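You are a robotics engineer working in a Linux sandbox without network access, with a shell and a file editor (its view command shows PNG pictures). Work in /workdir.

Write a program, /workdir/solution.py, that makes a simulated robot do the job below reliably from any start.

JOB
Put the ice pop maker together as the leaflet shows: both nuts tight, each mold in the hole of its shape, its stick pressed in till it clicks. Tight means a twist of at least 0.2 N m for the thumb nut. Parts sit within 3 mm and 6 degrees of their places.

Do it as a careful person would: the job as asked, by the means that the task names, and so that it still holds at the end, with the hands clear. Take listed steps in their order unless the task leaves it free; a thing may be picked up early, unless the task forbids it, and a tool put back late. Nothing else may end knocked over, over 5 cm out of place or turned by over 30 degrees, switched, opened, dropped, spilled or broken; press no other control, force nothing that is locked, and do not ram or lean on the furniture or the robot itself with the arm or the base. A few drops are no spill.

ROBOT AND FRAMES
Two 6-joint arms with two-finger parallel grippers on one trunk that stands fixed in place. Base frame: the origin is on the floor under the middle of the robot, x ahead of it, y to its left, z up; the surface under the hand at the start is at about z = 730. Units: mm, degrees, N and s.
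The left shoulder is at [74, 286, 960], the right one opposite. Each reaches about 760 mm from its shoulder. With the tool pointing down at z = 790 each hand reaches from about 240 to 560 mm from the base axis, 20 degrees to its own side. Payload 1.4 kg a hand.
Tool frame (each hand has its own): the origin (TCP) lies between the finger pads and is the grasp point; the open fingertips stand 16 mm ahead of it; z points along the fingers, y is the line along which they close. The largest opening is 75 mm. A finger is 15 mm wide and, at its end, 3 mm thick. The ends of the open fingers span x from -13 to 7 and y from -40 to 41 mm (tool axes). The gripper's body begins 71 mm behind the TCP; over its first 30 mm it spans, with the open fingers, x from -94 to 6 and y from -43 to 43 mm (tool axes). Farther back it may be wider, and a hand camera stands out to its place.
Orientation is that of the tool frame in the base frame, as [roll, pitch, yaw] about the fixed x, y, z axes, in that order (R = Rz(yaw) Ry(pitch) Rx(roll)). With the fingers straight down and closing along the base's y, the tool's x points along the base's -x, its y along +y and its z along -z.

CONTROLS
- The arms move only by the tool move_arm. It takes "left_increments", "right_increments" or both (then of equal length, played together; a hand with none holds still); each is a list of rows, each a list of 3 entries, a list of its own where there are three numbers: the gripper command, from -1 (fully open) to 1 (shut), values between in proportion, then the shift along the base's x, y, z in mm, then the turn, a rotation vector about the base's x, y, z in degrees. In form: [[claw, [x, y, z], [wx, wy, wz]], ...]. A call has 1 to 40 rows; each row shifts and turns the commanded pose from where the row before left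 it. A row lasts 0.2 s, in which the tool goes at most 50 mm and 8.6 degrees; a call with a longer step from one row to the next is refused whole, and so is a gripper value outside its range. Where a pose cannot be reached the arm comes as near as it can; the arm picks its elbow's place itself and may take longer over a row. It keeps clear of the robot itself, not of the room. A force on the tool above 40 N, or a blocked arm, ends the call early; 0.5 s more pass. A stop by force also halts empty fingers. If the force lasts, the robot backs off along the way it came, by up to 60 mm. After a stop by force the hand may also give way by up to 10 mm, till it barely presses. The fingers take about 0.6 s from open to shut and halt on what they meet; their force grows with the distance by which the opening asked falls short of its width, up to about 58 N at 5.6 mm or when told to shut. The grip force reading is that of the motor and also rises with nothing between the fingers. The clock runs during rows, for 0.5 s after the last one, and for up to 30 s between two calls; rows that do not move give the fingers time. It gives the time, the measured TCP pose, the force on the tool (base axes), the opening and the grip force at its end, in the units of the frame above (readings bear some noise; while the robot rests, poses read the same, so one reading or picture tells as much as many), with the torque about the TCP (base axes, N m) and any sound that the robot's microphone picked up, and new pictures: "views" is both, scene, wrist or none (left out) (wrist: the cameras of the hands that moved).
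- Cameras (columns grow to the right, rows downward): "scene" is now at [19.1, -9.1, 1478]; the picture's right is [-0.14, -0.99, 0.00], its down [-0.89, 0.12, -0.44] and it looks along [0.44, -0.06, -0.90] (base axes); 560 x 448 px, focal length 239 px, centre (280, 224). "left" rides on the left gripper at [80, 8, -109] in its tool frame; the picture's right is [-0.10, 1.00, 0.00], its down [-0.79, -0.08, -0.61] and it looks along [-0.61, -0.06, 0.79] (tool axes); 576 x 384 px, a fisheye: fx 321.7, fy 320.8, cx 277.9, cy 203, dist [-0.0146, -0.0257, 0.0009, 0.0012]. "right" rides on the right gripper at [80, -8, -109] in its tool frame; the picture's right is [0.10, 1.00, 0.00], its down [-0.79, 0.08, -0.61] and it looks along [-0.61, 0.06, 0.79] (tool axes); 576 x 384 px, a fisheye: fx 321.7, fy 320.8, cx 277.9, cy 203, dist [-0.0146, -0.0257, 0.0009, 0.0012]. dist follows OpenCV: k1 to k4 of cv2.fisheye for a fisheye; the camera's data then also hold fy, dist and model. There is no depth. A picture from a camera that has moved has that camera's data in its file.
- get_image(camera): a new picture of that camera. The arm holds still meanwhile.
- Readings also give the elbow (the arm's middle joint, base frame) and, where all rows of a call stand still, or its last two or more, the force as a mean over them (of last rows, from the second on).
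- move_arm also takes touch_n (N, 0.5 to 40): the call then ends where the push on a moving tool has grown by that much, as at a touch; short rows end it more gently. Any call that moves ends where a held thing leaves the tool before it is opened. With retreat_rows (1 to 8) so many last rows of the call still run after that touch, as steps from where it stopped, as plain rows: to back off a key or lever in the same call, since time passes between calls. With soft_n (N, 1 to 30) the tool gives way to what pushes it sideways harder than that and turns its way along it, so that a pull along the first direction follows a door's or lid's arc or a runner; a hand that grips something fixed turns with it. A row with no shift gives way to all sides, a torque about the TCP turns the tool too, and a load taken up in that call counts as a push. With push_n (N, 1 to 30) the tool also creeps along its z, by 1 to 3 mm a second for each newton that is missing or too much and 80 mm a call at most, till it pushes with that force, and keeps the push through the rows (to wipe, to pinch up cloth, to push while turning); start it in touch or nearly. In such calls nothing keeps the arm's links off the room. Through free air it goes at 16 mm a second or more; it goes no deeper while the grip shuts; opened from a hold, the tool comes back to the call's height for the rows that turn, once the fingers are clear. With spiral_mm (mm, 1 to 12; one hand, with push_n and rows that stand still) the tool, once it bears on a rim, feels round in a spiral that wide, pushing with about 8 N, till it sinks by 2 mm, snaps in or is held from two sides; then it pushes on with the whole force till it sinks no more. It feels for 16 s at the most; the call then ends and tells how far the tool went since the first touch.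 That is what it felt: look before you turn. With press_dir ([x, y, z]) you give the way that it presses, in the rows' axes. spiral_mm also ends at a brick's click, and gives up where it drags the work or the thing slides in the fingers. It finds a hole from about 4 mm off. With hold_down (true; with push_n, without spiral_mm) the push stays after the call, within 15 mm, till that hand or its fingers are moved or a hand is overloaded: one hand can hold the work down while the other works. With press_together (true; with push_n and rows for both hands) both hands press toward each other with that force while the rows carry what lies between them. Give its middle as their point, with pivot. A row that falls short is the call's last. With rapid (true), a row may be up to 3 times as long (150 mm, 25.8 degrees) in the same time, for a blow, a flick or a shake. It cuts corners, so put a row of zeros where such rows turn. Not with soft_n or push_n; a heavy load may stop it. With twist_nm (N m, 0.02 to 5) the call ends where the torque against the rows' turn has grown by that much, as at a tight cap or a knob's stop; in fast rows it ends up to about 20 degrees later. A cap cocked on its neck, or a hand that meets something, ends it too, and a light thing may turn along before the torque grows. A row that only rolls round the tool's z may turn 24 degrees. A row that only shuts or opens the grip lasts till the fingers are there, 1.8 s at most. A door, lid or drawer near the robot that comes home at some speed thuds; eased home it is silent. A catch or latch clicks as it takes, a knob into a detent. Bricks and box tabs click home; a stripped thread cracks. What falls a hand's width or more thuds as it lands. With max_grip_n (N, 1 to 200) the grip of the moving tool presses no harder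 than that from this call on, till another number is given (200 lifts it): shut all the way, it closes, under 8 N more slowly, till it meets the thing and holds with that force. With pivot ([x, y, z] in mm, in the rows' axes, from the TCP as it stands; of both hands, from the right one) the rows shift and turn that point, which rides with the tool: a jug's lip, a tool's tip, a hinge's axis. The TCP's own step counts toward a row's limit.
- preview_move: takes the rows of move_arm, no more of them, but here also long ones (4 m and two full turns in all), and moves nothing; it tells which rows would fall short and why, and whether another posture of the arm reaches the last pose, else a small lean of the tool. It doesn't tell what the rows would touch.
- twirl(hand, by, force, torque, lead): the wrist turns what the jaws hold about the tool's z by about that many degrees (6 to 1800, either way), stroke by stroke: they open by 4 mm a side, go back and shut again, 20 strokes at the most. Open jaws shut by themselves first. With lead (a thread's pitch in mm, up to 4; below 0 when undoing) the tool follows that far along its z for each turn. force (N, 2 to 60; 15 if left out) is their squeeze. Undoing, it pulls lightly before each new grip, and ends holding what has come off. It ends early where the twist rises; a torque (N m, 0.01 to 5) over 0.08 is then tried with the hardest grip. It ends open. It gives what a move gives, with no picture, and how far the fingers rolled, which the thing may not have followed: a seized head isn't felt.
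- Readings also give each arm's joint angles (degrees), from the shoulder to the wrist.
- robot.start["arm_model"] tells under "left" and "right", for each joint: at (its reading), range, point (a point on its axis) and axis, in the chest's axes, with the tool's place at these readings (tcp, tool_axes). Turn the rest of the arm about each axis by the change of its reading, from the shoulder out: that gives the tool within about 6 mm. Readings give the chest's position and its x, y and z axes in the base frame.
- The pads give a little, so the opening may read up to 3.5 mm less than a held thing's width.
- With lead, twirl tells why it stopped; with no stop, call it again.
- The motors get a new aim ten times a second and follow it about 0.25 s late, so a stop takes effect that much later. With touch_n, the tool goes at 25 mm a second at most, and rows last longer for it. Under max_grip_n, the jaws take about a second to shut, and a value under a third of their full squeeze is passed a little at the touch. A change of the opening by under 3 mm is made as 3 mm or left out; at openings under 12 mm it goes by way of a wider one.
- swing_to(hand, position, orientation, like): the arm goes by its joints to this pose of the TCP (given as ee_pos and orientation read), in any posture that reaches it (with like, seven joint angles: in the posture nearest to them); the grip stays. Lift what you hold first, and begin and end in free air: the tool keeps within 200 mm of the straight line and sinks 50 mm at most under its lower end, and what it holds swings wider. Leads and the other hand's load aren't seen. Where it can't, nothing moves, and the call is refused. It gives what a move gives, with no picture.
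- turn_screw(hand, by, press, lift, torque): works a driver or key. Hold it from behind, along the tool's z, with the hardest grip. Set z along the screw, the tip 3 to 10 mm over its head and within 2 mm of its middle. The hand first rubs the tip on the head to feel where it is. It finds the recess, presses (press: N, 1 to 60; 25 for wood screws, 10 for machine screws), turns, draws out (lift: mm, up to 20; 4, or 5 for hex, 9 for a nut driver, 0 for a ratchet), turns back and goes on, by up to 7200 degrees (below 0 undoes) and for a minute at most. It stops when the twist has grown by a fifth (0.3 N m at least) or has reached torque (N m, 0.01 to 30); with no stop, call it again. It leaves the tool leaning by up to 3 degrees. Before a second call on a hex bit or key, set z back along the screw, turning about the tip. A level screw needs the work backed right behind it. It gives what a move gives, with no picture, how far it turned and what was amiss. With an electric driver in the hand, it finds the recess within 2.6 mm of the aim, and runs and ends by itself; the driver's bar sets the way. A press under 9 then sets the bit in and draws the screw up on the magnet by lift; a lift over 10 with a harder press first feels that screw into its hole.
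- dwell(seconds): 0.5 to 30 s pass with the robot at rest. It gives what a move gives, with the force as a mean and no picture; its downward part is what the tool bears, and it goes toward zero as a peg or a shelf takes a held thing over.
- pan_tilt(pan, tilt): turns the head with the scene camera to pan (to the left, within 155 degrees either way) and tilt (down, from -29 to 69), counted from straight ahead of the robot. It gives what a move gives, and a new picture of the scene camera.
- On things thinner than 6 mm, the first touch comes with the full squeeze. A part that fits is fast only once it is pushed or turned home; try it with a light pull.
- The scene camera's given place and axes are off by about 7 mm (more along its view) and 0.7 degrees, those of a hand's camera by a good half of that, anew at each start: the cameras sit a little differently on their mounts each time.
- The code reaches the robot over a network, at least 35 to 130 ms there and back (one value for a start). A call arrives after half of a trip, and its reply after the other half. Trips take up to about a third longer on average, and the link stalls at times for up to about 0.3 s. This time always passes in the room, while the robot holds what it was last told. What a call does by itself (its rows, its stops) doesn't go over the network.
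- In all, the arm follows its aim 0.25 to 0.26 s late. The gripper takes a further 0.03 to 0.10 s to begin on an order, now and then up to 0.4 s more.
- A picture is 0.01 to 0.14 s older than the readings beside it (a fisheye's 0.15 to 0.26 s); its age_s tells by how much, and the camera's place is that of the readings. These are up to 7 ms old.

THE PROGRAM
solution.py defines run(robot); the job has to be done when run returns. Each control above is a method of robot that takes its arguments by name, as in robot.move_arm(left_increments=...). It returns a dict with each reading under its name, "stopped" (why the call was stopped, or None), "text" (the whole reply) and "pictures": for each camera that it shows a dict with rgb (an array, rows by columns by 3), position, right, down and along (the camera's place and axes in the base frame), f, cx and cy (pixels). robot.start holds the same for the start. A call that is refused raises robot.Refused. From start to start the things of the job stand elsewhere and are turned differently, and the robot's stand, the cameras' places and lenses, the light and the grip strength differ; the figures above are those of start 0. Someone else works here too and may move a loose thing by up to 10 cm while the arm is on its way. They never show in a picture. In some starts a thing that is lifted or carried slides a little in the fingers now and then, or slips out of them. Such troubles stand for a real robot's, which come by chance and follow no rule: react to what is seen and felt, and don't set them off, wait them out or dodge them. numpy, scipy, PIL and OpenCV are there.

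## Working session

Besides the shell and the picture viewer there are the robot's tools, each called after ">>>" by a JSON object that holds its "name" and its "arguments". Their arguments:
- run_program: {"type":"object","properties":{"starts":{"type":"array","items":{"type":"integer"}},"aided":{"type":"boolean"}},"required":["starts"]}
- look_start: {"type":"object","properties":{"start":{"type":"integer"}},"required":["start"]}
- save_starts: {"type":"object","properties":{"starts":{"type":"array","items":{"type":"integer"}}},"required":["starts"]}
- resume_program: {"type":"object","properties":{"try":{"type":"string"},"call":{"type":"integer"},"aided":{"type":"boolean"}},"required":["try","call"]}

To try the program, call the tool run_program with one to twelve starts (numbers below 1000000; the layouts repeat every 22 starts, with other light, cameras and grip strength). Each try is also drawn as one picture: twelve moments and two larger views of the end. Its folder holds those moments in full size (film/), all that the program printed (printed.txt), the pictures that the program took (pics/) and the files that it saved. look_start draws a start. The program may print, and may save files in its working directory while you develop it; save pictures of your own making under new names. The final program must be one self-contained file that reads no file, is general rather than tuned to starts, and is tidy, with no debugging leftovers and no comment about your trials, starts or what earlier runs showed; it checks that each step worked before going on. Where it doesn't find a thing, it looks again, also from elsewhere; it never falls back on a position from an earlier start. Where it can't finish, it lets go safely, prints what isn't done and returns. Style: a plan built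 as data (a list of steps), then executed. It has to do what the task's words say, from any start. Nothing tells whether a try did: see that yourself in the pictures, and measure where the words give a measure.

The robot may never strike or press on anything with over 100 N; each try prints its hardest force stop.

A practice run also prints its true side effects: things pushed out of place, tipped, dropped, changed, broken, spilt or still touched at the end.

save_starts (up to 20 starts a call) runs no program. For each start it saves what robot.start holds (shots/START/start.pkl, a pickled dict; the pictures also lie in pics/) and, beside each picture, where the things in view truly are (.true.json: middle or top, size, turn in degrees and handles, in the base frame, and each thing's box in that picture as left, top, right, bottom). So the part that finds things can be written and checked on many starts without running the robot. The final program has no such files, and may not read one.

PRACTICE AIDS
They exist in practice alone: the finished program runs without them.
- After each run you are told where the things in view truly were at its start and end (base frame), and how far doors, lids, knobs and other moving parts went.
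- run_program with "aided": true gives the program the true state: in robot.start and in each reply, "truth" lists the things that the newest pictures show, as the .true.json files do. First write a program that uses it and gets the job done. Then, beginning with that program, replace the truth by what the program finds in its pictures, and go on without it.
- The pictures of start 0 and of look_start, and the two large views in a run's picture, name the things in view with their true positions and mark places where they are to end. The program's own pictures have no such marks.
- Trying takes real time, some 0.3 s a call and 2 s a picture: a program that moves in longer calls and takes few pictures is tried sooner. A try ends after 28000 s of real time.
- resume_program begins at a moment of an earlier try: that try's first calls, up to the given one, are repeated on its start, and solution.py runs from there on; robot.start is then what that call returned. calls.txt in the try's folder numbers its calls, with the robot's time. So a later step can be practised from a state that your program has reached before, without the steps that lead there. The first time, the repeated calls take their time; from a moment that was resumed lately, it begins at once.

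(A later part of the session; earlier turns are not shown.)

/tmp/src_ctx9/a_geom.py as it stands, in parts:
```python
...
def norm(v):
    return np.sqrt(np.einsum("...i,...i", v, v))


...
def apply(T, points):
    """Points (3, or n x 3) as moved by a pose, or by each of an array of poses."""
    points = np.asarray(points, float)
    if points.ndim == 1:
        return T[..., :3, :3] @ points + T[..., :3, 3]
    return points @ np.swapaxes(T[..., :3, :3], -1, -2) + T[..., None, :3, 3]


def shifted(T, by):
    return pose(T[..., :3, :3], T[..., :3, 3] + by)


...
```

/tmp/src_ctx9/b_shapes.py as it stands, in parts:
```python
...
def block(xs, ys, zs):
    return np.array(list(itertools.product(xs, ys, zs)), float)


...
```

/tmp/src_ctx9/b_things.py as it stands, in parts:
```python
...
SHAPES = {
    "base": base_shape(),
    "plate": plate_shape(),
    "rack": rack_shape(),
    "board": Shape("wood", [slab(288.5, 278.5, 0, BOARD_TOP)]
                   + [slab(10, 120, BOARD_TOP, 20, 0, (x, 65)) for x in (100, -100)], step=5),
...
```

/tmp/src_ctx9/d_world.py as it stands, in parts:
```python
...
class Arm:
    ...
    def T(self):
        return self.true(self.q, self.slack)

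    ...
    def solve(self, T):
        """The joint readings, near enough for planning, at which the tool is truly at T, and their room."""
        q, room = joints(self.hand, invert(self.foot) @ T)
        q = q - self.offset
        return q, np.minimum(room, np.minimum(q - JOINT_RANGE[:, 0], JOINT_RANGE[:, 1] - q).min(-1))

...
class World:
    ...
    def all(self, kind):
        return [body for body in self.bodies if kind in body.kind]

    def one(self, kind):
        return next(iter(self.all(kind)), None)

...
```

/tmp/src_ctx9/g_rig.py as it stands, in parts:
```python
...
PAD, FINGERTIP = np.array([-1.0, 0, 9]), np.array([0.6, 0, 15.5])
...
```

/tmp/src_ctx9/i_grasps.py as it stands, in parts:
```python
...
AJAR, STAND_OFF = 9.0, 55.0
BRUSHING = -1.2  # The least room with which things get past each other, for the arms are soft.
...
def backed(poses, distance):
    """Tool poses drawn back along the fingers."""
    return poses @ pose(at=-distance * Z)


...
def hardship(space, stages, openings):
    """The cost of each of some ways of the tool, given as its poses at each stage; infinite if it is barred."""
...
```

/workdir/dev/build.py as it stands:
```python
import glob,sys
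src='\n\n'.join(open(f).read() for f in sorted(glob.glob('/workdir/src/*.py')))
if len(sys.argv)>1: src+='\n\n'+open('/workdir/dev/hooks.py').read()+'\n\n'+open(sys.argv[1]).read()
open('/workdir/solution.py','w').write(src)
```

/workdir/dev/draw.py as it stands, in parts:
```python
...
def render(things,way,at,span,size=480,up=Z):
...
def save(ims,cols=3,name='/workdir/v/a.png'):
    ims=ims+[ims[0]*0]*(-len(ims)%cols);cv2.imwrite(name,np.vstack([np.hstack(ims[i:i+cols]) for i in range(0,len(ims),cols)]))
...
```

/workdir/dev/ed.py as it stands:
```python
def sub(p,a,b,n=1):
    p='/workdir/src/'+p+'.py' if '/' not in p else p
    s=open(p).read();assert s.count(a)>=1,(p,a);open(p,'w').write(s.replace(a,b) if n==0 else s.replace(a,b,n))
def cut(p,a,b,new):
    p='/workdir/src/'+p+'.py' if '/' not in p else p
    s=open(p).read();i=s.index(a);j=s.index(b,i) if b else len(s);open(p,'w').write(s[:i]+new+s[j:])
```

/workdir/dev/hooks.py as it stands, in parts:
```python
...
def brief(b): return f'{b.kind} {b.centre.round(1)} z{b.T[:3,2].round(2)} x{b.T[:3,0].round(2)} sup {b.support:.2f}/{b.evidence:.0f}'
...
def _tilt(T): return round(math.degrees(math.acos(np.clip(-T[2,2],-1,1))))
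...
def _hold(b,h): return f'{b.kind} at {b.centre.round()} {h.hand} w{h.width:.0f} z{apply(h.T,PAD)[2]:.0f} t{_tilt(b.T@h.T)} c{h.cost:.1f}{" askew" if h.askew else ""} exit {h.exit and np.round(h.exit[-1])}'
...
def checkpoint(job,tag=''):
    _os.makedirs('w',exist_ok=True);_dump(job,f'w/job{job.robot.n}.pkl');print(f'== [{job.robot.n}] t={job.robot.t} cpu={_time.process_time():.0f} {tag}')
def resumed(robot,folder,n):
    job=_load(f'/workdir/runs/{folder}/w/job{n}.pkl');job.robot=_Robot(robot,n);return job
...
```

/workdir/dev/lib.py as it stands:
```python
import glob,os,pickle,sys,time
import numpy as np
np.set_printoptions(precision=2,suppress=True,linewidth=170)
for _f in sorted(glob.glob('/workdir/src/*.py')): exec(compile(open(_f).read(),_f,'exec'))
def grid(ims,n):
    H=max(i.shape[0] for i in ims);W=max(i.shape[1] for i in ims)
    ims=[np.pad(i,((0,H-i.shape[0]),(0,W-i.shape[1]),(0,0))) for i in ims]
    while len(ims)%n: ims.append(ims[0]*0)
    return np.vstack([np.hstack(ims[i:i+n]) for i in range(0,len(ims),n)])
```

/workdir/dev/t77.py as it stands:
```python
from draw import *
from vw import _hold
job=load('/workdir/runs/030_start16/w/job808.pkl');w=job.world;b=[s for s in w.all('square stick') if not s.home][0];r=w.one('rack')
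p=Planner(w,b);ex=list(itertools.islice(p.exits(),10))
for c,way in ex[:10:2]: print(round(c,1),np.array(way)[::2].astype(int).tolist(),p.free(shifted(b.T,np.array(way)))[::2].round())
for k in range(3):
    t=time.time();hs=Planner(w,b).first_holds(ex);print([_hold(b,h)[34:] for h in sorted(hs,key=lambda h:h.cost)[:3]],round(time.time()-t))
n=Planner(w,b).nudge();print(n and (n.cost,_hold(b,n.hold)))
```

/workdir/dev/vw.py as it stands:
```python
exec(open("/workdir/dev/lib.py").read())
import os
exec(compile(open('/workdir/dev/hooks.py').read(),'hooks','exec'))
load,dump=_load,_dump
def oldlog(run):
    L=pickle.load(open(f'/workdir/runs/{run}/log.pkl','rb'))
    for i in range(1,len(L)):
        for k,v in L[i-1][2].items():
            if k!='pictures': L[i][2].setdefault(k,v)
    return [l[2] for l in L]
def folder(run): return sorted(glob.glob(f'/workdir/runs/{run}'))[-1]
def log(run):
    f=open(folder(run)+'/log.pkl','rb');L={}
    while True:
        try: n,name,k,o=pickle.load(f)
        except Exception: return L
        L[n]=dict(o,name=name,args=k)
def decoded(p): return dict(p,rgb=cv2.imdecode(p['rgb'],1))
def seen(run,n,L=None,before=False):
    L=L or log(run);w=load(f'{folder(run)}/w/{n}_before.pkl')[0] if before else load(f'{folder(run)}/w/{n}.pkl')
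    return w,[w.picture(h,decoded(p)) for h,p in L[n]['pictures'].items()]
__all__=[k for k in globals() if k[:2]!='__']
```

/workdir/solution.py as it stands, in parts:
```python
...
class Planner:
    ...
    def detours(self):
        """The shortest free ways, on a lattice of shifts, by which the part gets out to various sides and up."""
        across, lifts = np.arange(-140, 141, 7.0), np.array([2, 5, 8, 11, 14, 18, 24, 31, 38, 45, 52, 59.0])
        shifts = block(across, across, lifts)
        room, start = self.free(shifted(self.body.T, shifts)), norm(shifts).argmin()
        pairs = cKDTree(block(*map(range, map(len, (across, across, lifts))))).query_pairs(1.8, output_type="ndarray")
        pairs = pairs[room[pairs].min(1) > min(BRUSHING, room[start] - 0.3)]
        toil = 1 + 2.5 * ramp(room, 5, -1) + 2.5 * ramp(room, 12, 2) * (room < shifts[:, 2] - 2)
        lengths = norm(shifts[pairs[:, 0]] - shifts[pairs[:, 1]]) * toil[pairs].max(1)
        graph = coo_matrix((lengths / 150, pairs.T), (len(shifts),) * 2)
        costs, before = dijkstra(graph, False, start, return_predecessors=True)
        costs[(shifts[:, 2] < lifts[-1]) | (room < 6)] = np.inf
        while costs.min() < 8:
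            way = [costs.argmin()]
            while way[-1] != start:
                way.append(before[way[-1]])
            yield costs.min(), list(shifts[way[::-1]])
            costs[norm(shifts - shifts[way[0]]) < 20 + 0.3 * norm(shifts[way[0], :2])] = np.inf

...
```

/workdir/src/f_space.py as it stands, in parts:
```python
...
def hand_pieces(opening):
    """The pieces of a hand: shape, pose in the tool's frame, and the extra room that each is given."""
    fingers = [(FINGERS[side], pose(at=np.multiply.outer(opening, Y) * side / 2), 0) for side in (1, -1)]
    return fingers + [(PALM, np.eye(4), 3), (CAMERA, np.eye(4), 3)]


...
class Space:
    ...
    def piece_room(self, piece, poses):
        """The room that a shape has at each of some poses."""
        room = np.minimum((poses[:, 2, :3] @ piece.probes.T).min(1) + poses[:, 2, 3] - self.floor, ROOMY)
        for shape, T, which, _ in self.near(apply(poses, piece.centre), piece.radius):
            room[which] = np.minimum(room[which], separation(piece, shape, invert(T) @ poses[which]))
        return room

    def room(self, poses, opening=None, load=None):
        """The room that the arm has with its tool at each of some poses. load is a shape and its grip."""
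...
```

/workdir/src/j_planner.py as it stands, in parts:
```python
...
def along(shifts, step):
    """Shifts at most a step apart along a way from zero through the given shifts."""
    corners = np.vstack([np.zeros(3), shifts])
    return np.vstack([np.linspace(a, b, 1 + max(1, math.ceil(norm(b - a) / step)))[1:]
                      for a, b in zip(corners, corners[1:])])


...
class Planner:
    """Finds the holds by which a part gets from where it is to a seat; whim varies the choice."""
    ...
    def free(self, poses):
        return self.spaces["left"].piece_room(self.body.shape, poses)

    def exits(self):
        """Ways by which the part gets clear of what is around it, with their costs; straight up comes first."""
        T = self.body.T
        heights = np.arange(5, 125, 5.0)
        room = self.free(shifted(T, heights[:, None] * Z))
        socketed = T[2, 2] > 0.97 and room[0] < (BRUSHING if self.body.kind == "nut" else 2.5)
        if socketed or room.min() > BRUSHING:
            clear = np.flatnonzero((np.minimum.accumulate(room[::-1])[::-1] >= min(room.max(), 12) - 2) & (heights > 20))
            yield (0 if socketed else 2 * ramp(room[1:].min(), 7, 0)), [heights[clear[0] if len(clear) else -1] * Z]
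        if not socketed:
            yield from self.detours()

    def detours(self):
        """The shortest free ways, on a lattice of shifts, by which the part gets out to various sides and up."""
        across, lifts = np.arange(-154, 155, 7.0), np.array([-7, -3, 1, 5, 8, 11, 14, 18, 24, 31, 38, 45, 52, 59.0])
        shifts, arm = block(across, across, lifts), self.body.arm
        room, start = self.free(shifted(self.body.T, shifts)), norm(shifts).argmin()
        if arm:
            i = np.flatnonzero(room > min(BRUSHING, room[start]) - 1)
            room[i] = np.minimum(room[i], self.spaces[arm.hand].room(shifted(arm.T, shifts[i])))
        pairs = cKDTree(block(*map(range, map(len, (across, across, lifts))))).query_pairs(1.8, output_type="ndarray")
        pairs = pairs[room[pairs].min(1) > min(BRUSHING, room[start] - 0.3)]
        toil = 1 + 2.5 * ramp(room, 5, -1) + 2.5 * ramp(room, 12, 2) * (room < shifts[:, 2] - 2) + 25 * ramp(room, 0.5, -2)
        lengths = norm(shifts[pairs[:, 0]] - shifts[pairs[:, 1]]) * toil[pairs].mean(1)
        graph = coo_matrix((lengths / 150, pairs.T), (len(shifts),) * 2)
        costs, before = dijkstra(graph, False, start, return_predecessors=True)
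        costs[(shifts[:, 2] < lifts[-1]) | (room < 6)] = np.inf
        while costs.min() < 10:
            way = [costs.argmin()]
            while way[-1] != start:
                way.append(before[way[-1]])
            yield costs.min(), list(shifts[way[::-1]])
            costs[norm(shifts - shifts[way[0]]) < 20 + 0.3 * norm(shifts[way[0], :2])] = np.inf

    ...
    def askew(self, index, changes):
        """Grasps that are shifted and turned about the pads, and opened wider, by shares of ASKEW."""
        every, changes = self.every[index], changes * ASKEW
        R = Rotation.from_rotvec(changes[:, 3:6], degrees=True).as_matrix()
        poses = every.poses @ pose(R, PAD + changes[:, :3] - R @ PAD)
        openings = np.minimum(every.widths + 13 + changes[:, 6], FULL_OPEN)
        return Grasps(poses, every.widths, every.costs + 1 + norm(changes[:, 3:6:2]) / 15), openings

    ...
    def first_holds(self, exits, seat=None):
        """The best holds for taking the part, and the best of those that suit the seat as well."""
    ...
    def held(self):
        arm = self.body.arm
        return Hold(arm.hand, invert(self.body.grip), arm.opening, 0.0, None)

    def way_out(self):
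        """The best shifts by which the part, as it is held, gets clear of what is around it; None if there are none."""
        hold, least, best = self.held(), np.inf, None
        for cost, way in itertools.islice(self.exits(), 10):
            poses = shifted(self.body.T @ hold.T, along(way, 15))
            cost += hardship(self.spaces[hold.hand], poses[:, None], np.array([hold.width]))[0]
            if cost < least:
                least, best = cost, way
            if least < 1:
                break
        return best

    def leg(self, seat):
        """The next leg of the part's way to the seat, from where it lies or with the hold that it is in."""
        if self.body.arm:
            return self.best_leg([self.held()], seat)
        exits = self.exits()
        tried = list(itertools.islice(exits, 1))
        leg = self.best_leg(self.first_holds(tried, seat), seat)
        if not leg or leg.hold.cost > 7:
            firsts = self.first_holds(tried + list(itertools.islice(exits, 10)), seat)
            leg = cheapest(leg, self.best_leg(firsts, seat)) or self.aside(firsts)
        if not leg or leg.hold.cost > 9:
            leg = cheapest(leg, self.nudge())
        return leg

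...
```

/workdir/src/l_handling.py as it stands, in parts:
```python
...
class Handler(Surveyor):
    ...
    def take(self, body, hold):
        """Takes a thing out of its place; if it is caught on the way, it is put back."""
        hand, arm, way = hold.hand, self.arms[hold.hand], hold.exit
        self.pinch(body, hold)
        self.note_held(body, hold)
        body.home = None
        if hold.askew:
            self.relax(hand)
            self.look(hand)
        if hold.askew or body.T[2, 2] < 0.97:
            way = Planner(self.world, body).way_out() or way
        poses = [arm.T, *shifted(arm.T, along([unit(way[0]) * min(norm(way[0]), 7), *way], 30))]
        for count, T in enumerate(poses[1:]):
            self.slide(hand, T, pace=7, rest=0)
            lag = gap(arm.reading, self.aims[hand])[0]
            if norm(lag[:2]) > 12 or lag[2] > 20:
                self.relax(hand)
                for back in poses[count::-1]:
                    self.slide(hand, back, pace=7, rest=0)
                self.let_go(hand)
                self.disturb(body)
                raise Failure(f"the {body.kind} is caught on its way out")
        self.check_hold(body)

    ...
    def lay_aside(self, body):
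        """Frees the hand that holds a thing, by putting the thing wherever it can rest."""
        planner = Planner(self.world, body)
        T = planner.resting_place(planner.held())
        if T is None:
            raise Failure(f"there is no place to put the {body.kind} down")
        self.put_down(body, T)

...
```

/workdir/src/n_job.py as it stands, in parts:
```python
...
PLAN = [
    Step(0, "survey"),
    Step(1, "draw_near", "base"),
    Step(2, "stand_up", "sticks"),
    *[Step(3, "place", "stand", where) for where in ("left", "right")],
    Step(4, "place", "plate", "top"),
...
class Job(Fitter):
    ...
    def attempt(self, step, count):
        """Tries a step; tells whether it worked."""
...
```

```bash
cd /workdir/dev; export OMP_NUM_THREADS=1 OPENBLAS_NUM_THREADS=1; cat draw.py; cat > t78.py <<'E'
from draw import *
w0=load('/workdir/runs/030_start16/w/job808.pkl').world;b0=[s for s in w0.all('square stick') if not s.home][0]
th=[(b.shape,b.T) for b in w0.bodies if b.kind not in ('platform',)]
ims=[]
for way in (-X-.25*Z+.05*Y,Y-.3*Z,-Z, X-.4*Z, Y+X-.5*Z, Y-X-.5*Z): ims.append(render([t for t in th if t[0] is not SHAPES['leaflet']],way,b0.centre-15*X,320,size=400))
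save(ims,3)
print(brief(b0), w0.one('rack').T[:3,3], w0.one('leaflet').T[:3,3], w0.one('base').T[:3,3])
E
python3 t78.py; python3 t77.py
```

```text
# draw(things, eye, at, span): painter's rendering of (shape,T) pairs
from vw import *
COL=dict(red=(60,60,230),yellow=(40,220,240),green=(70,190,70),white=(235,235,235),sky=(240,200,140),wood=(130,190,225),blue=(220,90,30),dark=(80,80,80))
def render(things,way,at,span,size=480,up=Z):
    way=unit(np.array(way,float));right=unit(np.cross(way,up if abs(way[2])<.99 else X));down=np.cross(way,right)
    u=(np.arange(size)+.5)/size-.5
    O=at+span*(u[None,:,None]*right+u[:,None,None]*down)-way*900;O=O.reshape(-1,3)
    zb=np.full(len(O),np.inf);im=np.full((len(O),3),60.)
    for shape,T in things:
        o=apply(invert(T),O);d=T[:3,:3].T@way
        for s in shape.solids:
            c=s.centre-o;i=np.flatnonzero((c*c).sum(1)-(c@d)**2<s.radius**2)
            if not len(i): continue
            sl=s.normals@d;sl=np.where(abs(sl)<1e-9,1e-9,sl);cut=-(o[i]@s.normals.T+s.offsets)/sl
            en=np.where(sl<0,cut,-np.inf);k=en.argmax(1);en=en.max(1);le=np.where(sl>0,cut,np.inf).min(1)
            h=(en<le)&(en<zb[i]);zb[i[h]]=en[h];n=s.normals[k[h]]@T[:3,:3].T
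            im[i[h]]=np.array(COL[shape.colour])*(.55+.45*abs(n@unit(np.array([.3,.5,.8]))))[:,None]
    z=np.minimum(zb,2000).reshape(size,size).astype(np.float32);e=abs(cv2.Laplacian(z,cv2.CV_32F))>4
    im=im.reshape(size,size,3);im[e]*=.3
    return im.astype(np.uint8)
def things_of(w): return [(b.shape,b.T) for b in w.bodies]
def hand_things(T,op): return [(s,T@l) for s,l,_ in hand_pieces(op)]
def save(ims,cols=3,name='/workdir/v/a.png'):
    ims=ims+[ims[0]*0]*(-len(ims)%cols);cv2.imwrite(name,np.vstack([np.hstack(ims[i:i+cols]) for i in range(0,len(ims),cols)]))
if __name__=='__main__':
    ims=[]
    for n in sys.argv[1:]:
        w=load(f'worlds/{n}.pkl');im=render(things_of(w),-Z,w.one('rack').T[:3,3]+(-30,30,0),500);cv2.putText(im,n,(10,30),0,1,(255,255,255),2);ims.append(im)
    save(ims)
square stick [ 559.4 -501.9  760.8] z[ 0.75 -0.61 -0.25] x[ 0.19 -0.17  0.97] sup 0.00/0 [ 488.27 -473.03  729.76] [ 686.25 -157.43  729.98] [ 439.15 -162.11  730.05]
1.4 [[0, 0, 1], [0, 7, 8], [0, -7, 14], [0, -21, 14], [0, -35, 24], [0, -42, 38], [0, -42, 52]] [ 2.  7.  3.  3. 10. 11. 20.]
1.5 [[0, 0, 1], [0, 7, 8], [0, -7, 14], [0, -21, 14], [0, -35, 24], [14, -42, 38], [28, -42, 52]] [ 2.  7.  3.  3. 10. 14. 20.]
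1.6 [[0, 0, 1], [0, 7, 8], [0, -7, 14], [0, -21, 14], [0, -35, 24], [-7, -42, 38], [-14, -28, 52], [-21, -14, 59]] [ 2.  7.  3.  3. 10. 14. 16. 10.]
1.6 [[0, 0, 1], [-14, 7, 5], [-28, 7, 5], [-42, 7, 5], [-56, 0, 8], [-56, -14, 11], [-56, -28, 18], [-63, -42, 31], [-77, -42, 45], [-91, -42, 52]] [ 2.  6.  6.  6.  9.  4.  6. 12. 16. 20.]
1.6 [[0, 0, 1], [-14, 7, 5], [-28, 7, 5], [-42, 7, 5], [-56, 0, 8], [-56, -14, 11], [-56, -28, 18], [-56, -42, 31], [-56, -56, 31], [-56, -70, 45], [-63, -84, 59]] [ 2.  6.  6.  6.  9.  4.  6. 14. 16. 29. 30.]
['] right w11 z100 t30 c13.9 askew exit [-56. -42.  59.]'] 3
['] right w11 z100 t30 c14.4 askew exit [-56. -42.  59.]'] 3
['] right w11 z100 t30 c15.0 askew exit [-56. -42.  59.]'] 3
(np.float64(29.827414094851882), 'square stick at [ 559. -502.  761.] right w6 z76 t57 c2.3 exit [-15.  26.   0.]')
```

View /workdir/v/a.png

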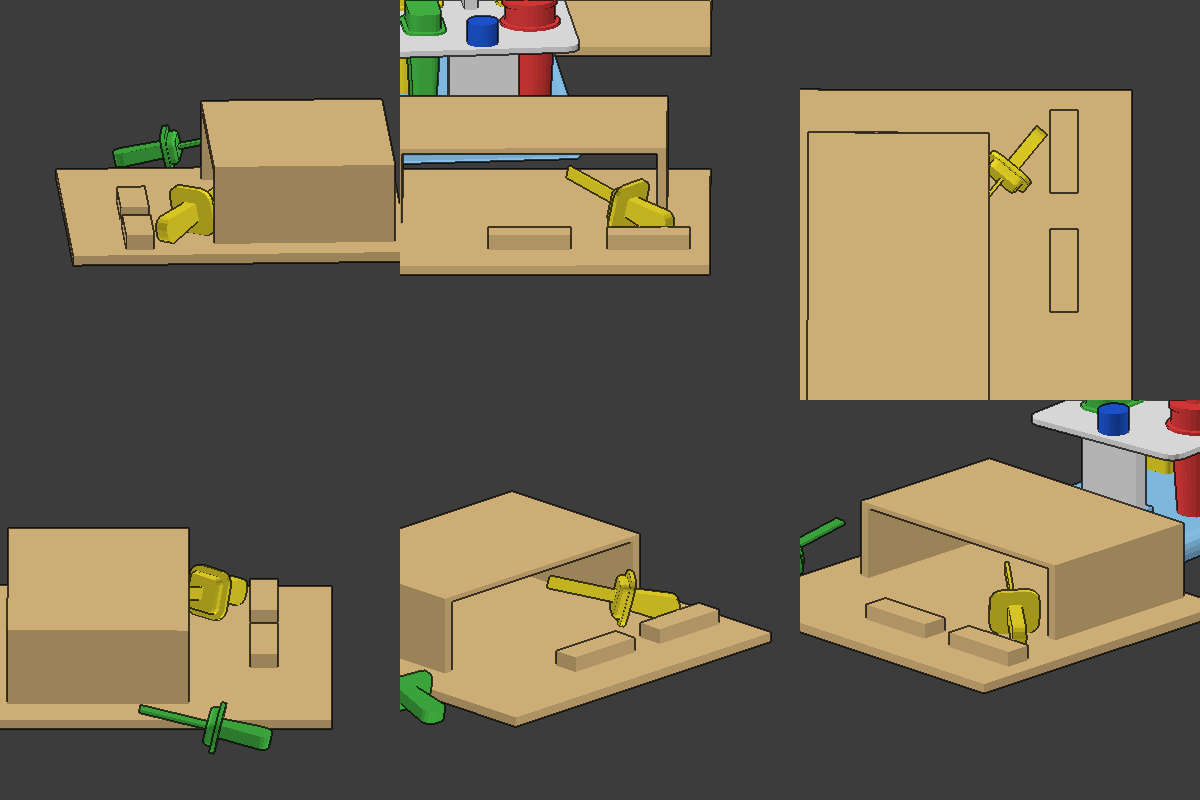

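```bash
cd /workdir/dev; export OMP_NUM_THREADS=1 OPENBLAS_NUM_THREADS=1; cat ../src/b_things.py | head -101; cat > t79.py <<'E'
from draw import *
from vw import _hold,_tilt
job=load('/workdir/runs/030_start16/w/job808.pkl');w=job.world;b=[s for s in w.all('square stick') if not s.home][0];r=w.one('rack')
p=Planner(w,b);ev=p.every;sp=p.spaces['right'];poses=b.T@ev.poses
sl=sp.arm.solve(poses)[1]
for i in np.flatnonzero((sl>-4)):
    rm=[sp.room(backed(poses[i:i+1],d),ev.widths[i]+AJAR)[0] for d in (0,15,32,55)]
    if min(rm)>-5:
        pr=[sp.piece_room(s,poses[i:i+1]@l)[0]-e for s,l,e in hand_pieces(ev.widths[i]+AJAR)]
        print(i,'w',ev.widths[i],'z',apply(ev.poses[i],PAD).round(),'t',_tilt(poses[i]),'slack',sl[i].round(),'c',ev.costs[i].round(1),np.round(rm,1),np.round(pr,1))
E
python3 t79.py
```

```text
# ------------------------------------------------------------------ the things and the robot

TABLE = 730.0
FORMS = {"round": ("red", 40, 40, 20), "square": ("yellow", 36, 36, 8), "flat": ("green", 48, 26, 8)}
HOLES = [(form, side * np.array([x, 43.0, 0])) for form, x in (("round", 66), ("square", 0), ("flat", -66))
         for side in (1, -1)]
STUD_X, SOCKET_FLOOR, SOCKET_TOP, STAND_TOP, STUD_TOP, PLATE_TOP = 118.0, 20.0, 35.0, 71.0, 88.0, 5.0
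COLLAR, MOLD_TOP, PLUG, CAP, STICK_TOP, NUT_TOP = 72.2, 89.0, 55.4, 62.4, 108.0, 18.5
BOARD_TOP, RACK_TOP = 8.0, 71.4
RACK_HOLES = [np.array([x, y, RACK_TOP]) for x in (-75, 0, 75) for y in (15, 90)]


def section(form, grown, z, centre=(0, 0)):
    length, width, radius = FORMS[form][1:]
    return ring(length + 2 * grown, width + 2 * grown, radius + grown, z, centre)


def loft(form, *levels):
    return np.vstack([section(form, grown, z) for grown, z in levels])


def mold_shape(form):
    solids = [loft(form, (-4.6, 0), (0, COLLAR)), loft(form, (0, COLLAR), (0, MOLD_TOP)),
              loft(form, (4, COLLAR), (4, COLLAR + 2.7))]
    return Shape(FORMS[form][0], solids, rims=[section(form, -2.1, MOLD_TOP)])


def stick_shape(form):
    outline = [(7.6, CAP + 4)] + [(2.8 + 7.8 * math.cos(a), 99.9 + 7.8 * math.sin(a))
                                  for a in np.linspace(0, math.pi / 2, 5)]
    handle = np.vstack([block((-x, x), (-5.5, 5.5), (z,)) for x, z in outline])
    plug = loft(form, (-4.7, PLUG), (-3, PLUG + 2.5), (-3, CAP))
    return Shape(FORMS[form][0], [slab(10, 3, 0, PLUG), plug, loft(form, (2, CAP), (2, CAP + 4)), handle])


def plate_shape():
    return Shape("white", [slab(272, 154, 0, PLATE_TOP, 12), slab(47, 11, PLATE_TOP, 22.5)],
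                 rims=[ring(6.8, 6.8, 3.4, PLATE_TOP, (x, 0)) for x in (STUD_X, -STUD_X)],
                 holes=[section(form, 0.5, PLATE_TOP, at) for form, at in HOLES], step=4)


def base_shape():
    body = [ring(280 - 2 * inset, 160 - 2 * inset, max(7 - inset, 0.5), z)
            for inset, low in ((0, 9), (1.2, 4.5), (4.5, 1.2), (9, 0)) for z in (low, 22.5 - low)]
    sockets = [(x, 0) for x in (STUD_X, -STUD_X)]
    return Shape("sky", [np.vstack(body)] + [slab(21, 65, 22.5, SOCKET_TOP, 0, at) for at in sockets],
                 rims=[ring(14, 58, 0, SOCKET_TOP, at) for at in sockets])


def rack_shape():
    solids = [slab(288.5, 269, 0, BOARD_TOP), block((-110, 110), (-20, 125), (RACK_TOP - 4.5, RACK_TOP))]
    solids += [block((102 * end, 110 * end), (-20, 125), (BOARD_TOP, RACK_TOP - 4.5)) for end in (1, -1)]
    solids += [slab(66.8, 22.5, BOARD_TOP, 20.4, 0, (x, -80)) for x in (0, 95)]
    return Shape("wood", solids, rims=[ring(14.6, 14.6, 7.3, RACK_TOP, at) for at in RACK_HOLES], step=5)


SHAPES = {
    "base": base_shape(),
    "plate": plate_shape(),
    "rack": rack_shape(),
    "board": Shape("wood", [slab(288.5, 278.5, 0, BOARD_TOP)]
                   + [slab(10, 120, BOARD_TOP, 20, 0, (x, 65)) for x in (100, -100)], step=5),
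    "leaflet": Shape("white", [np.vstack([block((0, 4), (-210, 210), (2,)), block((157, 161), (-210, 210), (260,))])],
                     step=10),
    "platform": Shape("dark", [block((-80, 162), (-432, 432), (794, 859))], step=10,
                      fitted=lambda points: (points[:, 0] > 161) & (abs(points[:, 1]) < 400)),
    "stand": Shape("white", [slab(12.1, 56, 0, STAND_TOP), slab(5, 5, STAND_TOP, STUD_TOP, 2.5)]),
    "nut": Shape("blue", [slab(25, 25, 0, NUT_TOP, 12.5)]),
    **{form + " mold": mold_shape(form) for form in FORMS},
    **{form + " stick": stick_shape(form) for form in FORMS},
}
FIXTURES = ("leaflet", "platform")
PARTS = [kind for kind in SHAPES if kind not in ("base", "rack", "board", "plate", *FIXTURES)]
SHAPES["assembly"] = Shape("white", [slab(272, 154, 22, 96, 12), slab(184, 130, 96, 158, 12)], step=8)


def finger_shape(side):
    """A finger in the tool's frame, its pad in the plane y = 0."""
    levels = [block(xs, (side * inner, side * outer), (z,)) for z, xs, inner, outer in (
        (15.5, (-4.5, 5.8), 0, 2.6), (12.5, (-8.5, 5.9), 0, 3.3), (-7.6, (-23, 5.1), 0, 7.2),
        (-33, (-53.2, 7), 3.1, 14.8), (-47, (-85, 7.5), 4, 21), (-66, (-94, 8), 4, 23))]
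    return Shape("dark", [np.vstack(pair) for pair in zip(levels, levels[1:])], step=1.5)


ARM_BALL, UPPER_BALLS = 44.0, 10
FINGERS = {side: finger_shape(side) for side in (1, -1)}
PALM = Shape("dark", [block((-94, 6), (-44, 44), (-84, -58)), block((-94, -74), (-20, 20), (-106, -84)),
                      slab(60, 60, -170, -84, 30, (-44, 0))], step=8)
CAMERA = Shape("dark", [block((62, 96), (-25, 25), (-134, -99)), block((-20, 62), (-16, 16), (-128, -108))], step=8)
MAST = Shape("dark", [slab(80, 80, 860, 1500, 40, (-26, 0))], step=50)


def arm_balls(hand, q):
    """The centres of balls that fill an arm, each of radius ARM_BALL."""
    _, points, axes = links(hand, q)
    foot, shoulder, elbow, bend, wrist, _ = np.moveaxis(points, -2, 0)
    along = unit(bend - elbow)
    knuckle = elbow + 58 * np.cross(along, axes[..., 1, :]) + 14 * along
    spans = ((foot - 60 * Z, shoulder, 2), (shoulder, elbow, 8), (elbow, knuckle, 2), (knuckle, bend, 8),
             (bend, wrist, 3), (wrist, wrist + 45 * SIDE[hand] * axes[..., 4, :], 2))
    return np.concatenate([np.linspace(a, b, count, axis=-2) for a, b, count in spans], -2)
136 w 3.0 z [0. 0. 2.] t 1 slack 12.0 c 1.4 [-2.1 -1.8 -2.  20.8] [-1.3 -2.1 27.  27. ]
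137 w 3.0 z [0. 0. 2.] t 15 slack 48.0 c 1.4 [-2.1 -0.8 -1.9 15.2] [-2.1 -2.  26.9 27. ]
138 w 3.0 z [0. 0. 2.] t 30 slack 71.0 c 1.4 [-1.9 -1.8 -1.6  8.7] [-1.9 -1.6 20.1 11. ]
207 w 3.0 z [ 0.  0. 10.] t 1 slack 3.0 c 1.2 [-2.7 -1.8 -0.7 18.9] [-2.1 -2.7 27.  27. ]
208 w 3.0 z [ 0.  0. 10.] t 15 slack 45.0 c 1.2 [-1.7 -2.1 -0.7 15.7] [-1.6 -1.7 24.6 27. ]
209 w 3.0 z [ 0.  0. 10.] t 30 slack 69.0 c 1.2 [-1.6 -1.3 -1.   7. ] [-1.5 -1.6 16.1  9.4]
274 w 3.0 z [ 0.  0. 24.] t 15 slack 40.0 c 0.8 [-3.6 -1.4 -2.1 12.1] [-1.4 -3.6 21.9 27. ]
275 w 3.0 z [ 0.  0. 24.] t 30 slack 65.0 c 0.8 [-2.8 -1.3 -1.   5.7] [-1.  -2.8 13.5  7.9]
334 w 3.0 z [ 0.  0. 40.] t 15 slack 32.0 c 0.4 [-1.9 -1.8 -2.1  7.9] [-1.9 -0.9 20.  27. ]
335 w 3.0 z [ 0.  0. 40.] t 30 slack 60.0 c 0.4 [-2.1 -1.7 -0.3  1.7] [-2.1 -1.4 10.9  3.8]
448 w 40.0 z [ 0.  0. 64.] t 15 slack 18.0 c 1.0 [-3.  -3.3 -1.2  2.3] [-3.   9.7 13.2 26.4]
```

```bash
cd /workdir/dev; export OMP_NUM_THREADS=1 OPENBLAS_NUM_THREADS=1; sed -i 's/np.flatnonzero((sl>-4))/np.flatnonzero((ev.widths>10.5)\&(poses[:,2,2]<-.3))/; s/if min(rm)>-5/if 1/' t79.py; python3 t79.py; sed -n 1,156p ../src/a_geom.py | grep -n "def \|^[A-Z_, ]* = "
```

```text
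3 w 11.0 z [ 0.  0. 82.] t 60 slack -207.0 c 0.0 [-8.3 -0.7  7.9 16.9] [ 5.   7.5 21.5 -8.3]
4 w 11.0 z [ 0.  0. 82.] t 45 slack -155.0 c 0.0 [ 5.5  6.5 13.4 23.8] [ 5.5  5.5 26.4 27. ]
15 w 11.0 z [ 0.  0. 82.] t 60 slack -263.0 c 0.0 [-25.7 -18.1  -9.5   2.1] [-20.1 -20.3 -25.7  27. ]
16 w 11.0 z [ 0.  0. 82.] t 45 slack -220.0 c 0.0 [-2.1  4.8 16.1 27. ] [ 5.2 -2.1  3.  27. ]
17 w 11.0 z [ 0.  0. 82.] t 30 slack -171.0 c 0.0 [ 1.8 10.1 18.3 20.1] [ 8.6  1.8 24.9 27. ]
18 w 11.0 z [ 0.  0. 82.] t 15 slack -117.0 c 0.0 [ 4.4  9.4 12.1 17.3] [ 7.   4.4 16.4 27. ]
19 w 11.0 z [ 0.  0. 82.] t 1 slack -62.0 c 0.6 [0.9 4.4 7.6 8.9] [ 0.9  5.4 16.5 27. ]
27 w 11.0 z [ 0.  0. 91.] t 60 slack -216.0 c 0.2 [-10.6  -3.    5.6  15.4] [  0.3   5.2  25.9 -10.6]
28 w 11.0 z [ 0.  0. 91.] t 45 slack -164.0 c 0.2 [ 0.6  2.9 11.2 22.8] [ 0.6  4.8 27.  27. ]
29 w 11.0 z [ 0.  0. 91.] t 30 slack -108.0 c 0.2 [ 1.3  5.5 14.6 27. ] [ 1.3  2.7 20.9 27. ]
41 w 11.0 z [ 0.  0. 91.] t 60 slack -273.0 c 0.2 [-28.  -20.4 -11.8  -0.1] [-22.3 -22.6 -28.   27. ]
42 w 11.0 z [ 0.  0. 91.] t 45 slack -230.0 c 0.2 [-4.1  3.7 13.7 27. ] [ 2.9 -4.1  0.7 27. ]
43 w 11.0 z [ 0.  0. 91.] t 30 slack -180.0 c 0.2 [ 0.2  6.7 20.6 27. ] [ 5.6  0.2 22.7 27. ]
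44 w 11.0 z [ 0.  0. 91.] t 15 slack -125.0 c 0.2 [ 0.7  8.5 18.1 18.3] [ 6.5  0.7 19.4 27. ]
45 w 11.0 z [ 0.  0. 91.] t 1 slack -69.0 c 0.2 [ 0.6  7.2 10.8 15.6] [ 4.3  0.6 14.3 27. ]
46 w 11.0 z [ 0.  0. 91.] t 15 slack -17.0 c 0.8 [ 0.2 -0.1  4.4  6.5] [ 0.2  2.4  8.7 23.4]
55 w 11.0 z [  0.   0. 100.] t 60 slack -226.0 c 0.6 [-12.8  -5.2   3.4  15. ] [ -3.9   2.9  23.7 -12.8]
56 w 11.0 z [  0.   0. 100.] t 45 slack -172.0 c 0.6 [-1.6  0.6 10.3 23.9] [-1.6  2.6 27.  25. ]
57 w 11.0 z [  0.   0. 100.] t 30 slack -116.0 c 0.6 [-0.3  3.2 14.8 27. ] [-0.3  2.8 25.4 27. ]
58 w 11.0 z [  0.   0. 100.] t 15 slack -60.0 c 1.2 [-1.   3.9 13.5 21.8] [-0.7 -1.  17.8 27. ]
71 w 11.0 z [  0.   0. 100.] t 60 slack -283.0 c 0.6 [-30.3 -22.7 -14.   -2.4] [-24.6 -24.8 -30.3  27. ]
72 w 11.0 z [  0.   0. 100.] t 45 slack -240.0 c 0.6 [-6.   2.3 12.6 27. ] [ 0.6 -6.  -1.5 27. ]
73 w 11.0 z [  0.   0. 100.] t 30 slack -189.0 c 0.6 [-4.1  4.5 18.3 27. ] [ 4.  -4.1 26.2 27. ]
74 w 11.0 z [  0.   0. 100.] t 15 slack -133.0 c 0.6 [-4.1  6.2 19.6 27. ] [ 4.2 -4.1 24.5 27. ]
75 w 11.0 z [  0.   0. 100.] t 1 slack -77.0 c 0.6 [-1.7  7.3 15.4 16.3] [ 4.9 -1.7 12.  27. ]
76 w 11.0 z [  0.   0. 100.] t 15 slack -23.0 c 0.6 [-0.2  5.3  7.5 11.5] [-0.2  0.6  6.7 18.9]
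77 w 11.0 z [  0.   0. 100.] t 30 slack 37.0 c 1.8 [-8.2 -4.8 -0.5  2.6] [-5.8  0.  -0.7 -8.2]
421 w 40.0 z [ 0.  0. 64.] t 60 slack -189.0 c 1.0 [-3.9 -0.9  6.  20.1] [ 5.4 -3.7 24.9 -3.9]
422 w 40.0 z [ 0.  0. 64.] t 45 slack -139.0 c 1.0 [-2.9 -3.6  3.  13.5] [ 7.2 -2.9 22.4 27. ]
423 w 40.0 z [ 0.  0. 64.] t 30 slack -85.0 c 1.0 [-2.2 -4.2 -0.7  8.2] [ 8.9 -2.2 19.4 27. ]
424 w 40.0 z [ 0.  0. 64.] t 15 slack -46.0 c 1.0 [-2.8 -4.1 -1.9  3.9] [ 9.5 -2.8 17.1 27. ]
425 w 40.0 z [ 0.  0. 64.] t 1 slack -44.0 c 1.0 [-3.7 -1.7 -2.   5.6] [ 1.4 -3.7 19.9 27. ]
426 w 40.0 z [ 0.  0. 64.] t 15 slack -43.0 c 1.0 [-5.8 -2.5 -1.5  2.9] [-3.3 -5.8 -5.  27. ]
427 w 40.0 z [ 0.  0. 64.] t 30 slack -44.0 c 1.0 [-15.3  -9.   -4.4  -1.7] [ -4.7  -5.  -15.3  27. ]
428 w 40.0 z [ 0.  0. 64.] t 45 slack -46.0 c 1.0 [-25.5 -15.   -5.7  -7. ] [ -0.2  -4.1 -12.8  16.9]
443 w 40.0 z [ 0.  0. 64.] t 60 slack -243.0 c 1.0 [-21.3 -13.7  -5.1   6.6] [-15.5 -16.  -21.3  27. ]
444 w 40.0 z [ 0.  0. 64.] t 45 slack -202.0 c 1.0 [-1.8 -1.2  3.1 13.4] [-1.8  1.  -0.5 27. ]
445 w 40.0 z [ 0.  0. 64.] t 30 slack -154.0 c 1.0 [-3.2 -2.9  0.2  5.2] [-3.2  5.5 16.  27. ]
446 w 40.0 z [ 0.  0. 64.] t 15 slack -101.0 c 1.0 [-2.4 -4.1 -1.9  3.9] [-2.4  5.8 17.1 27. ]
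447 w 40.0 z [ 0.  0. 64.] t 1 slack -49.0 c 1.0 [-0.8 -4.3 -1.3  5.6] [-0.8  7.2 20.7 27. ]
448 w 40.0 z [ 0.  0. 64.] t 15 slack 18.0 c 1.0 [-3.  -3.3 -1.2  2.3] [-3.   9.7 13.2 26.4]
449 w 40.0 z [ 0.  0. 64.] t 30 slack 52.0 c 1.0 [-5.  -2.1 -0.9 -0.4] [-5.  10.4  5.5 -2.3]
450 w 40.0 z [ 0.  0. 64.] t 45 slack 70.0 c 1.0 [-6.1 -4.9 -4.  -2.1] [-6.1  2.  -4.2 -5. ]
451 w 40.0 z [ 0.  0. 64.] t 60 slack 44.0 c 2.2 [-13.7  -6.6  -3.9  -7.3] [ -3.3  -1.8 -13.7  -7. ]
24:RAD = math.pi / 180
25:X, Y, Z = np.eye(3)
26:DOWN = np.diag([-1.0, 1.0, -1.0])
27:HANDS = ("left", "right")
28:SIDE = {"left": -1, "right": 1}
29:OTHER = {"left": "right", "right": "left"}
30:ARM_FOOT = {hand: np.array([60.0, -300.0 * side, 960.0]) for hand, side in SIDE.items()}
31:JOINT_RANGE = np.array([[-148, 173], [-55, 118], [2, 173], [-88, 88], [2, 178], [-118, 118]], float)
32:UPPER_ARM, FOREARM, WRIST = 264.0, np.array([245.0, 0.0, 60.0]), 74.0
33:WRIST_TO_TCP = np.array([44.0, 0.0, 166.3])
34:FULL_OPEN = 75.0
37:def norm(v):
41:def unit(v):
45:def skew(v):
49:def turn(rotation_vector):
53:def turn_of(R):
57:def rot(axis, degrees):
63:def pose(R=np.eye(3), at=(0, 0, 0)):
64:    T = np.zeros(np.broadcast_shapes(np.shape(R)[:-2], np.shape(at)[:-1]) + (4, 4))
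69:def invert(T):
70:    R = np.swapaxes(T[..., :3, :3], -1, -2)
74:def apply(T, points):
82:def shifted(T, by):
86:def twist(change, about=np.zeros(3)):
88:    R = turn(change[3:])
92:def carried(change_about, about):
97:def in_axes(R):
101:def gap(A, B):
106:def between(A, B, mm, degrees):
113:def angle(a, b):
117:def azimuth(v):
121:def links(hand, q):
135:def joints(hand, T):
141:    M = R @ DOWN
```

```bash
cd /workdir/dev; export OMP_NUM_THREADS=1 OPENBLAS_NUM_THREADS=1; cat ed.py; cat > /tmp/e1.py <<'E'
from ed import *
sub('j_planner','''    def exits(self):
        """Ways by which the part gets clear of what is around it, with their costs; straight up comes first."""''','''    def exits(self, hold=None):
        """Ways by which the part gets clear of what is around it, with their costs; straight up comes first."""''')
sub('j_planner','''            yield from self.detours()

    def detours(self):''','''            yield from self.detours(hold)

    def detours(self, hold):''')
sub('j_planner','''        shifts, arm = block(across, across, lifts), self.body.arm
        room, start = self.free(shifted(self.body.T, shifts)), norm(shifts).argmin()
        if arm:
            i = np.flatnonzero(room > min(BRUSHING, room[start]) - 1)
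            room[i] = np.minimum(room[i], self.spaces[arm.hand].room(shifted(arm.T, shifts[i])))
''','''        shifts = block(across, across, lifts)
        room, start = self.free(shifted(self.body.T, shifts)), norm(shifts).argmin()
        if hold:
            space, i = self.spaces[hold.hand], np.flatnonzero(room > min(BRUSHING, room[start]) - 1)
            poses = shifted(self.body.T @ hold.T, shifts[i])
            room[i] = np.min([room[i], space.room(poses, hold.width), space.arm.solve(poses)[1] - 6], 0)
''')
cut('j_planner','    def way_out(self):','    def leg(self, seat):','''    def leaving(self, hold):
        """A hold with the best way out for the part and the hand together, whose cost is added to it."""
        best = hold._replace(cost=np.inf, exit=None)
        for cost, way in itertools.islice(self.exits(hold), 10):
            poses = shifted(self.body.T @ hold.T, along(way, 15))
            cost += hardship(self.spaces[hold.hand], poses[:, None], np.array([hold.width]))[0] / 2
            if hold.cost + cost < best.cost:
                best = hold._replace(cost=hold.cost + cost, exit=way)
            if cost < 1:
                break
        return best

    def cramped_holds(self):
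        """The few holds that are easiest to get, each with a way out of its own."""
        holds = sorted(self.first_holds([(0, [3 * Z])]), key=lambda hold: hold.cost)
        return [hold for hold in map(self.leaving, holds[:5]) if hold.exit]

''')
sub('l_handling','''            way = Planner(self.world, body).way_out() or way
''','''            planner = Planner(self.world, body)
            way = planner.leaving(planner.held()).exit or way
''')
E
PYTHONPATH=. python3 /tmp/e1.py; sed -i '/^_wo=Planner.way_out/,$d' hooks.py; cat >> hooks.py <<'E'
_wo=Planner.leaving
def _wo2(s,h):
    r=_wo(s,h);print('  [0] leaving',round(r.cost,1),r.exit and (len(r.exit),np.round(r.exit[-1])));return r
Planner.leaving=_wo2
E
cat vw.py | head -30; cat > t77.py <<'E'
from draw import *
from vw import _hold
job=load('/workdir/runs/030_start16/w/job808.pkl');w=job.world;b=[s for s in w.all('square stick') if not s.home][0];r=w.one('rack')
for k in range(3):
    p=Planner(w,b);t=time.time();hs=sorted(p.first_holds([(0,[3*Z])]),key=lambda h:h.cost);print([_hold(b,h)[34:-20] for h in hs[:6]],round(time.time()-t))
    t=time.time();hs=[p.leaving(h) for h in hs[:5]];print([_hold(b,h)[34:] for h in hs],round(time.time()-t))
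E
python3 t77.py
```

```text
def sub(p,a,b,n=1):
    p='/workdir/src/'+p+'.py' if '/' not in p else p
    s=open(p).read();assert s.count(a)>=1,(p,a);open(p,'w').write(s.replace(a,b) if n==0 else s.replace(a,b,n))
def cut(p,a,b,new):
    p='/workdir/src/'+p+'.py' if '/' not in p else p
    s=open(p).read();i=s.index(a);j=s.index(b,i) if b else len(s);open(p,'w').write(s[:i]+new+s[j:])
exec(open("/workdir/dev/lib.py").read())
import os
exec(compile(open('/workdir/dev/hooks.py').read(),'hooks','exec'))
load,dump=_load,_dump
def oldlog(run):
    L=pickle.load(open(f'/workdir/runs/{run}/log.pkl','rb'))
    for i in range(1,len(L)):
        for k,v in L[i-1][2].items():
            if k!='pictures': L[i][2].setdefault(k,v)
    return [l[2] for l in L]
def folder(run): return sorted(glob.glob(f'/workdir/runs/{run}'))[-1]
def log(run):
    f=open(folder(run)+'/log.pkl','rb');L={}
    while True:
        try: n,name,k,o=pickle.load(f)
        except Exception: return L
        L[n]=dict(o,name=name,args=k)
def decoded(p): return dict(p,rgb=cv2.imdecode(p['rgb'],1))
def seen(run,n,L=None,before=False):
    L=L or log(run);w=load(f'{folder(run)}/w/{n}_before.pkl')[0] if before else load(f'{folder(run)}/w/{n}.pkl')
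    return w,[w.picture(h,decoded(p)) for h,p in L[n]['pictures'].items()]
__all__=[k for k in globals() if k[:2]!='__']
['] right w10 z40 t80 c5.9 a', '] right w11 z100 t30 c9.5 a', '] right w10 z24 t87 c10.7 a', '] right w10 z40 t83 c10.8 a'] 3
  [0] leaving inf None
  [0] leaving inf None
  [0] leaving inf None
  [0] leaving inf None
['] right w10 z40 t80 cinf askew exit None', '] right w11 z100 t30 cinf askew exit None', '] right w10 z24 t87 cinf askew exit None', '] right w10 z40 t83 cinf askew exit None'] 28
['] right w10 z40 t83 c6.2 a', '] right w10 z40 t80 c10.1 a', '] right w11 z100 t30 c10.8 a', '] right w40 z64 t15 c10.9 a', '] right w10 z40 t87 c12.4 a', '] right w10 z24 t87 c13.2 a'] 3
  [0] leaving inf None
  [0] leaving inf None
  [0] leaving inf None
  [0] leaving inf None
  [0] leaving inf None
['] right w10 z40 t83 cinf askew exit None', '] right w10 z40 t80 cinf askew exit None', '] right w11 z100 t30 cinf askew exit None', '] right w40 z64 t15 cinf askew exit None', '] right w10 z40 t87 cinf askew exit None'] 33
['] right w10 z40 t80 c6.9 a', '] right w10 z24 t87 c9.1 a', '] right w40 z64 t15 c11.6 a'] 3
  [0] leaving inf None
  [0] leaving inf None
  [0] leaving inf None
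['] right w10 z40 t80 cinf askew exit None', '] right w10 z24 t87 cinf askew exit None', '] right w40 z64 t15 cinf askew exit None'] 20
```

```bash
cd /workdir/dev; export OMP_NUM_THREADS=1 OPENBLAS_NUM_THREADS=1; cat > /tmp/e1.py <<'E'
from ed import *
sub('j_planner','''            poses = shifted(self.body.T @ hold.T, shifts[i])
''','''            poses = shifted(self.tool(hold), shifts[i])
''')
sub('j_planner','''            poses = shifted(self.body.T @ hold.T, along(way, 15))
''','''            poses = shifted(self.tool(hold), along(way, 15))
''')
sub('j_planner','''    def exits(self, hold=None):''','''    def tool(self, hold):
        return self.body.T @ (hold.askew[0] if hold.askew else hold.T)

    def exits(self, hold=None):''')
E
PYTHONPATH=. python3 /tmp/e1.py; python3 t77.py
```

```text
['] right w10 z40 t80 c5.9 a', '] right w11 z100 t30 c9.5 a', '] right w10 z24 t87 c10.7 a', '] right w10 z40 t83 c10.8 a'] 3
  [0] leaving 8.2 (13, array([ -7., -42.,  59.]))
  [0] leaving 13.7 (14, array([-28., -42.,  59.]))
  [0] leaving 14.8 (13, array([ -7., -14.,  59.]))
  [0] leaving 14.0 (13, array([ -7., -42.,  59.]))
['] right w10 z40 t80 c8.2 askew exit [ -7. -42.  59.]', '] right w11 z100 t30 c13.7 askew exit [-28. -42.  59.]', '] right w10 z24 t87 c14.8 askew exit [ -7. -14.  59.]', '] right w10 z40 t83 c14.0 askew exit [ -7. -42.  59.]'] 26
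['] right w10 z40 t83 c6.2 a', '] right w10 z40 t80 c10.1 a', '] right w11 z100 t30 c10.8 a', '] right w40 z64 t15 c10.9 a', '] right w10 z40 t87 c12.4 a', '] right w10 z24 t87 c13.2 a'] 3
  [0] leaving 8.5 (14, array([  0., -42.,  59.]))
  [0] leaving 15.3 (13, array([ -7., -42.,  59.]))
  [0] leaving 13.8 (14, array([-28., -42.,  59.]))
  [0] leaving 16.1 (13, array([-35., -42.,  59.]))
  [0] leaving 16.8 (14, array([-56., -35.,  59.]))
['] right w10 z40 t83 c8.5 askew exit [  0. -42.  59.]', '] right w10 z40 t80 c15.3 askew exit [ -7. -42.  59.]', '] right w11 z100 t30 c13.8 askew exit [-28. -42.  59.]', '] right w40 z64 t15 c16.1 askew exit [-35. -42.  59.]', '] right w10 z40 t87 c16.8 askew exit [-56. -35.  59.]'] 31
['] right w10 z40 t80 c6.9 a', '] right w10 z24 t87 c9.1 a', '] right w40 z64 t15 c11.6 a'] 3
  [0] leaving 9.7 (13, array([ -7., -42.,  59.]))
  [0] leaving 13.5 (13, array([-42., -35.,  59.]))
  [0] leaving 17.5 (13, array([-56., -42.,  59.]))
['] right w10 z40 t80 c9.7 askew exit [ -7. -42.  59.]', '] right w10 z24 t87 c13.5 askew exit [-42. -35.  59.]', '] right w40 z64 t15 c17.5 askew exit [-56. -42.  59.]'] 19
```

```bash
cd /workdir/dev; export OMP_NUM_THREADS=1 OPENBLAS_NUM_THREADS=1; cat > /tmp/e1.py <<'E'
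from ed import *
sub('j_planner','''            firsts = self.first_holds(tried + list(itertools.islice(exits, 10)), seat)
''','''            firsts = self.first_holds(tried + list(itertools.islice(exits, 10)), seat)
            if all(hold.cost > 8 for hold in firsts):
                firsts += self.cramped_holds()
''')
E
PYTHONPATH=. python3 /tmp/e1.py; cat > x23.py <<'E'
@guarded
def run(robot):
    job=resumed(robot,'030_start16',808)
    for k in range(5):
        step=[s for s in PLAN if s.kind=='square stick' and s not in job.done][0]
        if job.attempt(step,k): break
    checkpoint(job,'end')
E
python3 build.py /workdir/dev/x23.py; cat bad.sh; ls ../runs | tail -8; grep -n "^==" ../runs/030_start16/out.txt | tail -12
```

```text
#!/bin/bash
# bad.sh RUN_startK : blocks of out.txt with trouble
grep -v ' low \[' /workdir/runs/$1/out.txt | grep -v 'insert t\|feel_for\|pinch ->' | sed 's/ z\[[^]]*\] x\[[^]]*\]//' | cut -c1-170 | awk '/^== /{if(bad)printf "%s", blk; blk=""; bad=0} {blk=blk $0 "\n"} /attempt [0-9]|recovering|thud|Traceback/{bad=1} END{if(bad)printf "%s", blk}'
029_start21
029_start6
030_start10
030_start11
030_start16
030_start20
030_start7
030_start8
133:== [592] t=1161.3 cpu=92 plug far square stick #0
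154:== [677] t=1334.1 cpu=124 plug far flat stick #0
167:== [756] t=1459.8 cpu=134 plug near round stick #0
178:== [808] t=1537.2 cpu=136 plug near square stick #0
187:== [841] t=1607.2 cpu=155 plug near square stick #1
191:== [850] t=1636.6 cpu=167 plug near flat stick #0
210:== [947] t=1795.0 cpu=181 plug near square stick #2
213:== [960] t=1832.0 cpu=197 plug near square stick #3
216:== [973] t=1864.3 cpu=213 plug near square stick #4
219:== [983] t=1889.5 cpu=224 plug near square stick #5
222:== [993] t=1918.1 cpu=240 plug near square stick #6
225:== [1005] t=1955.7 cpu=257 end
```

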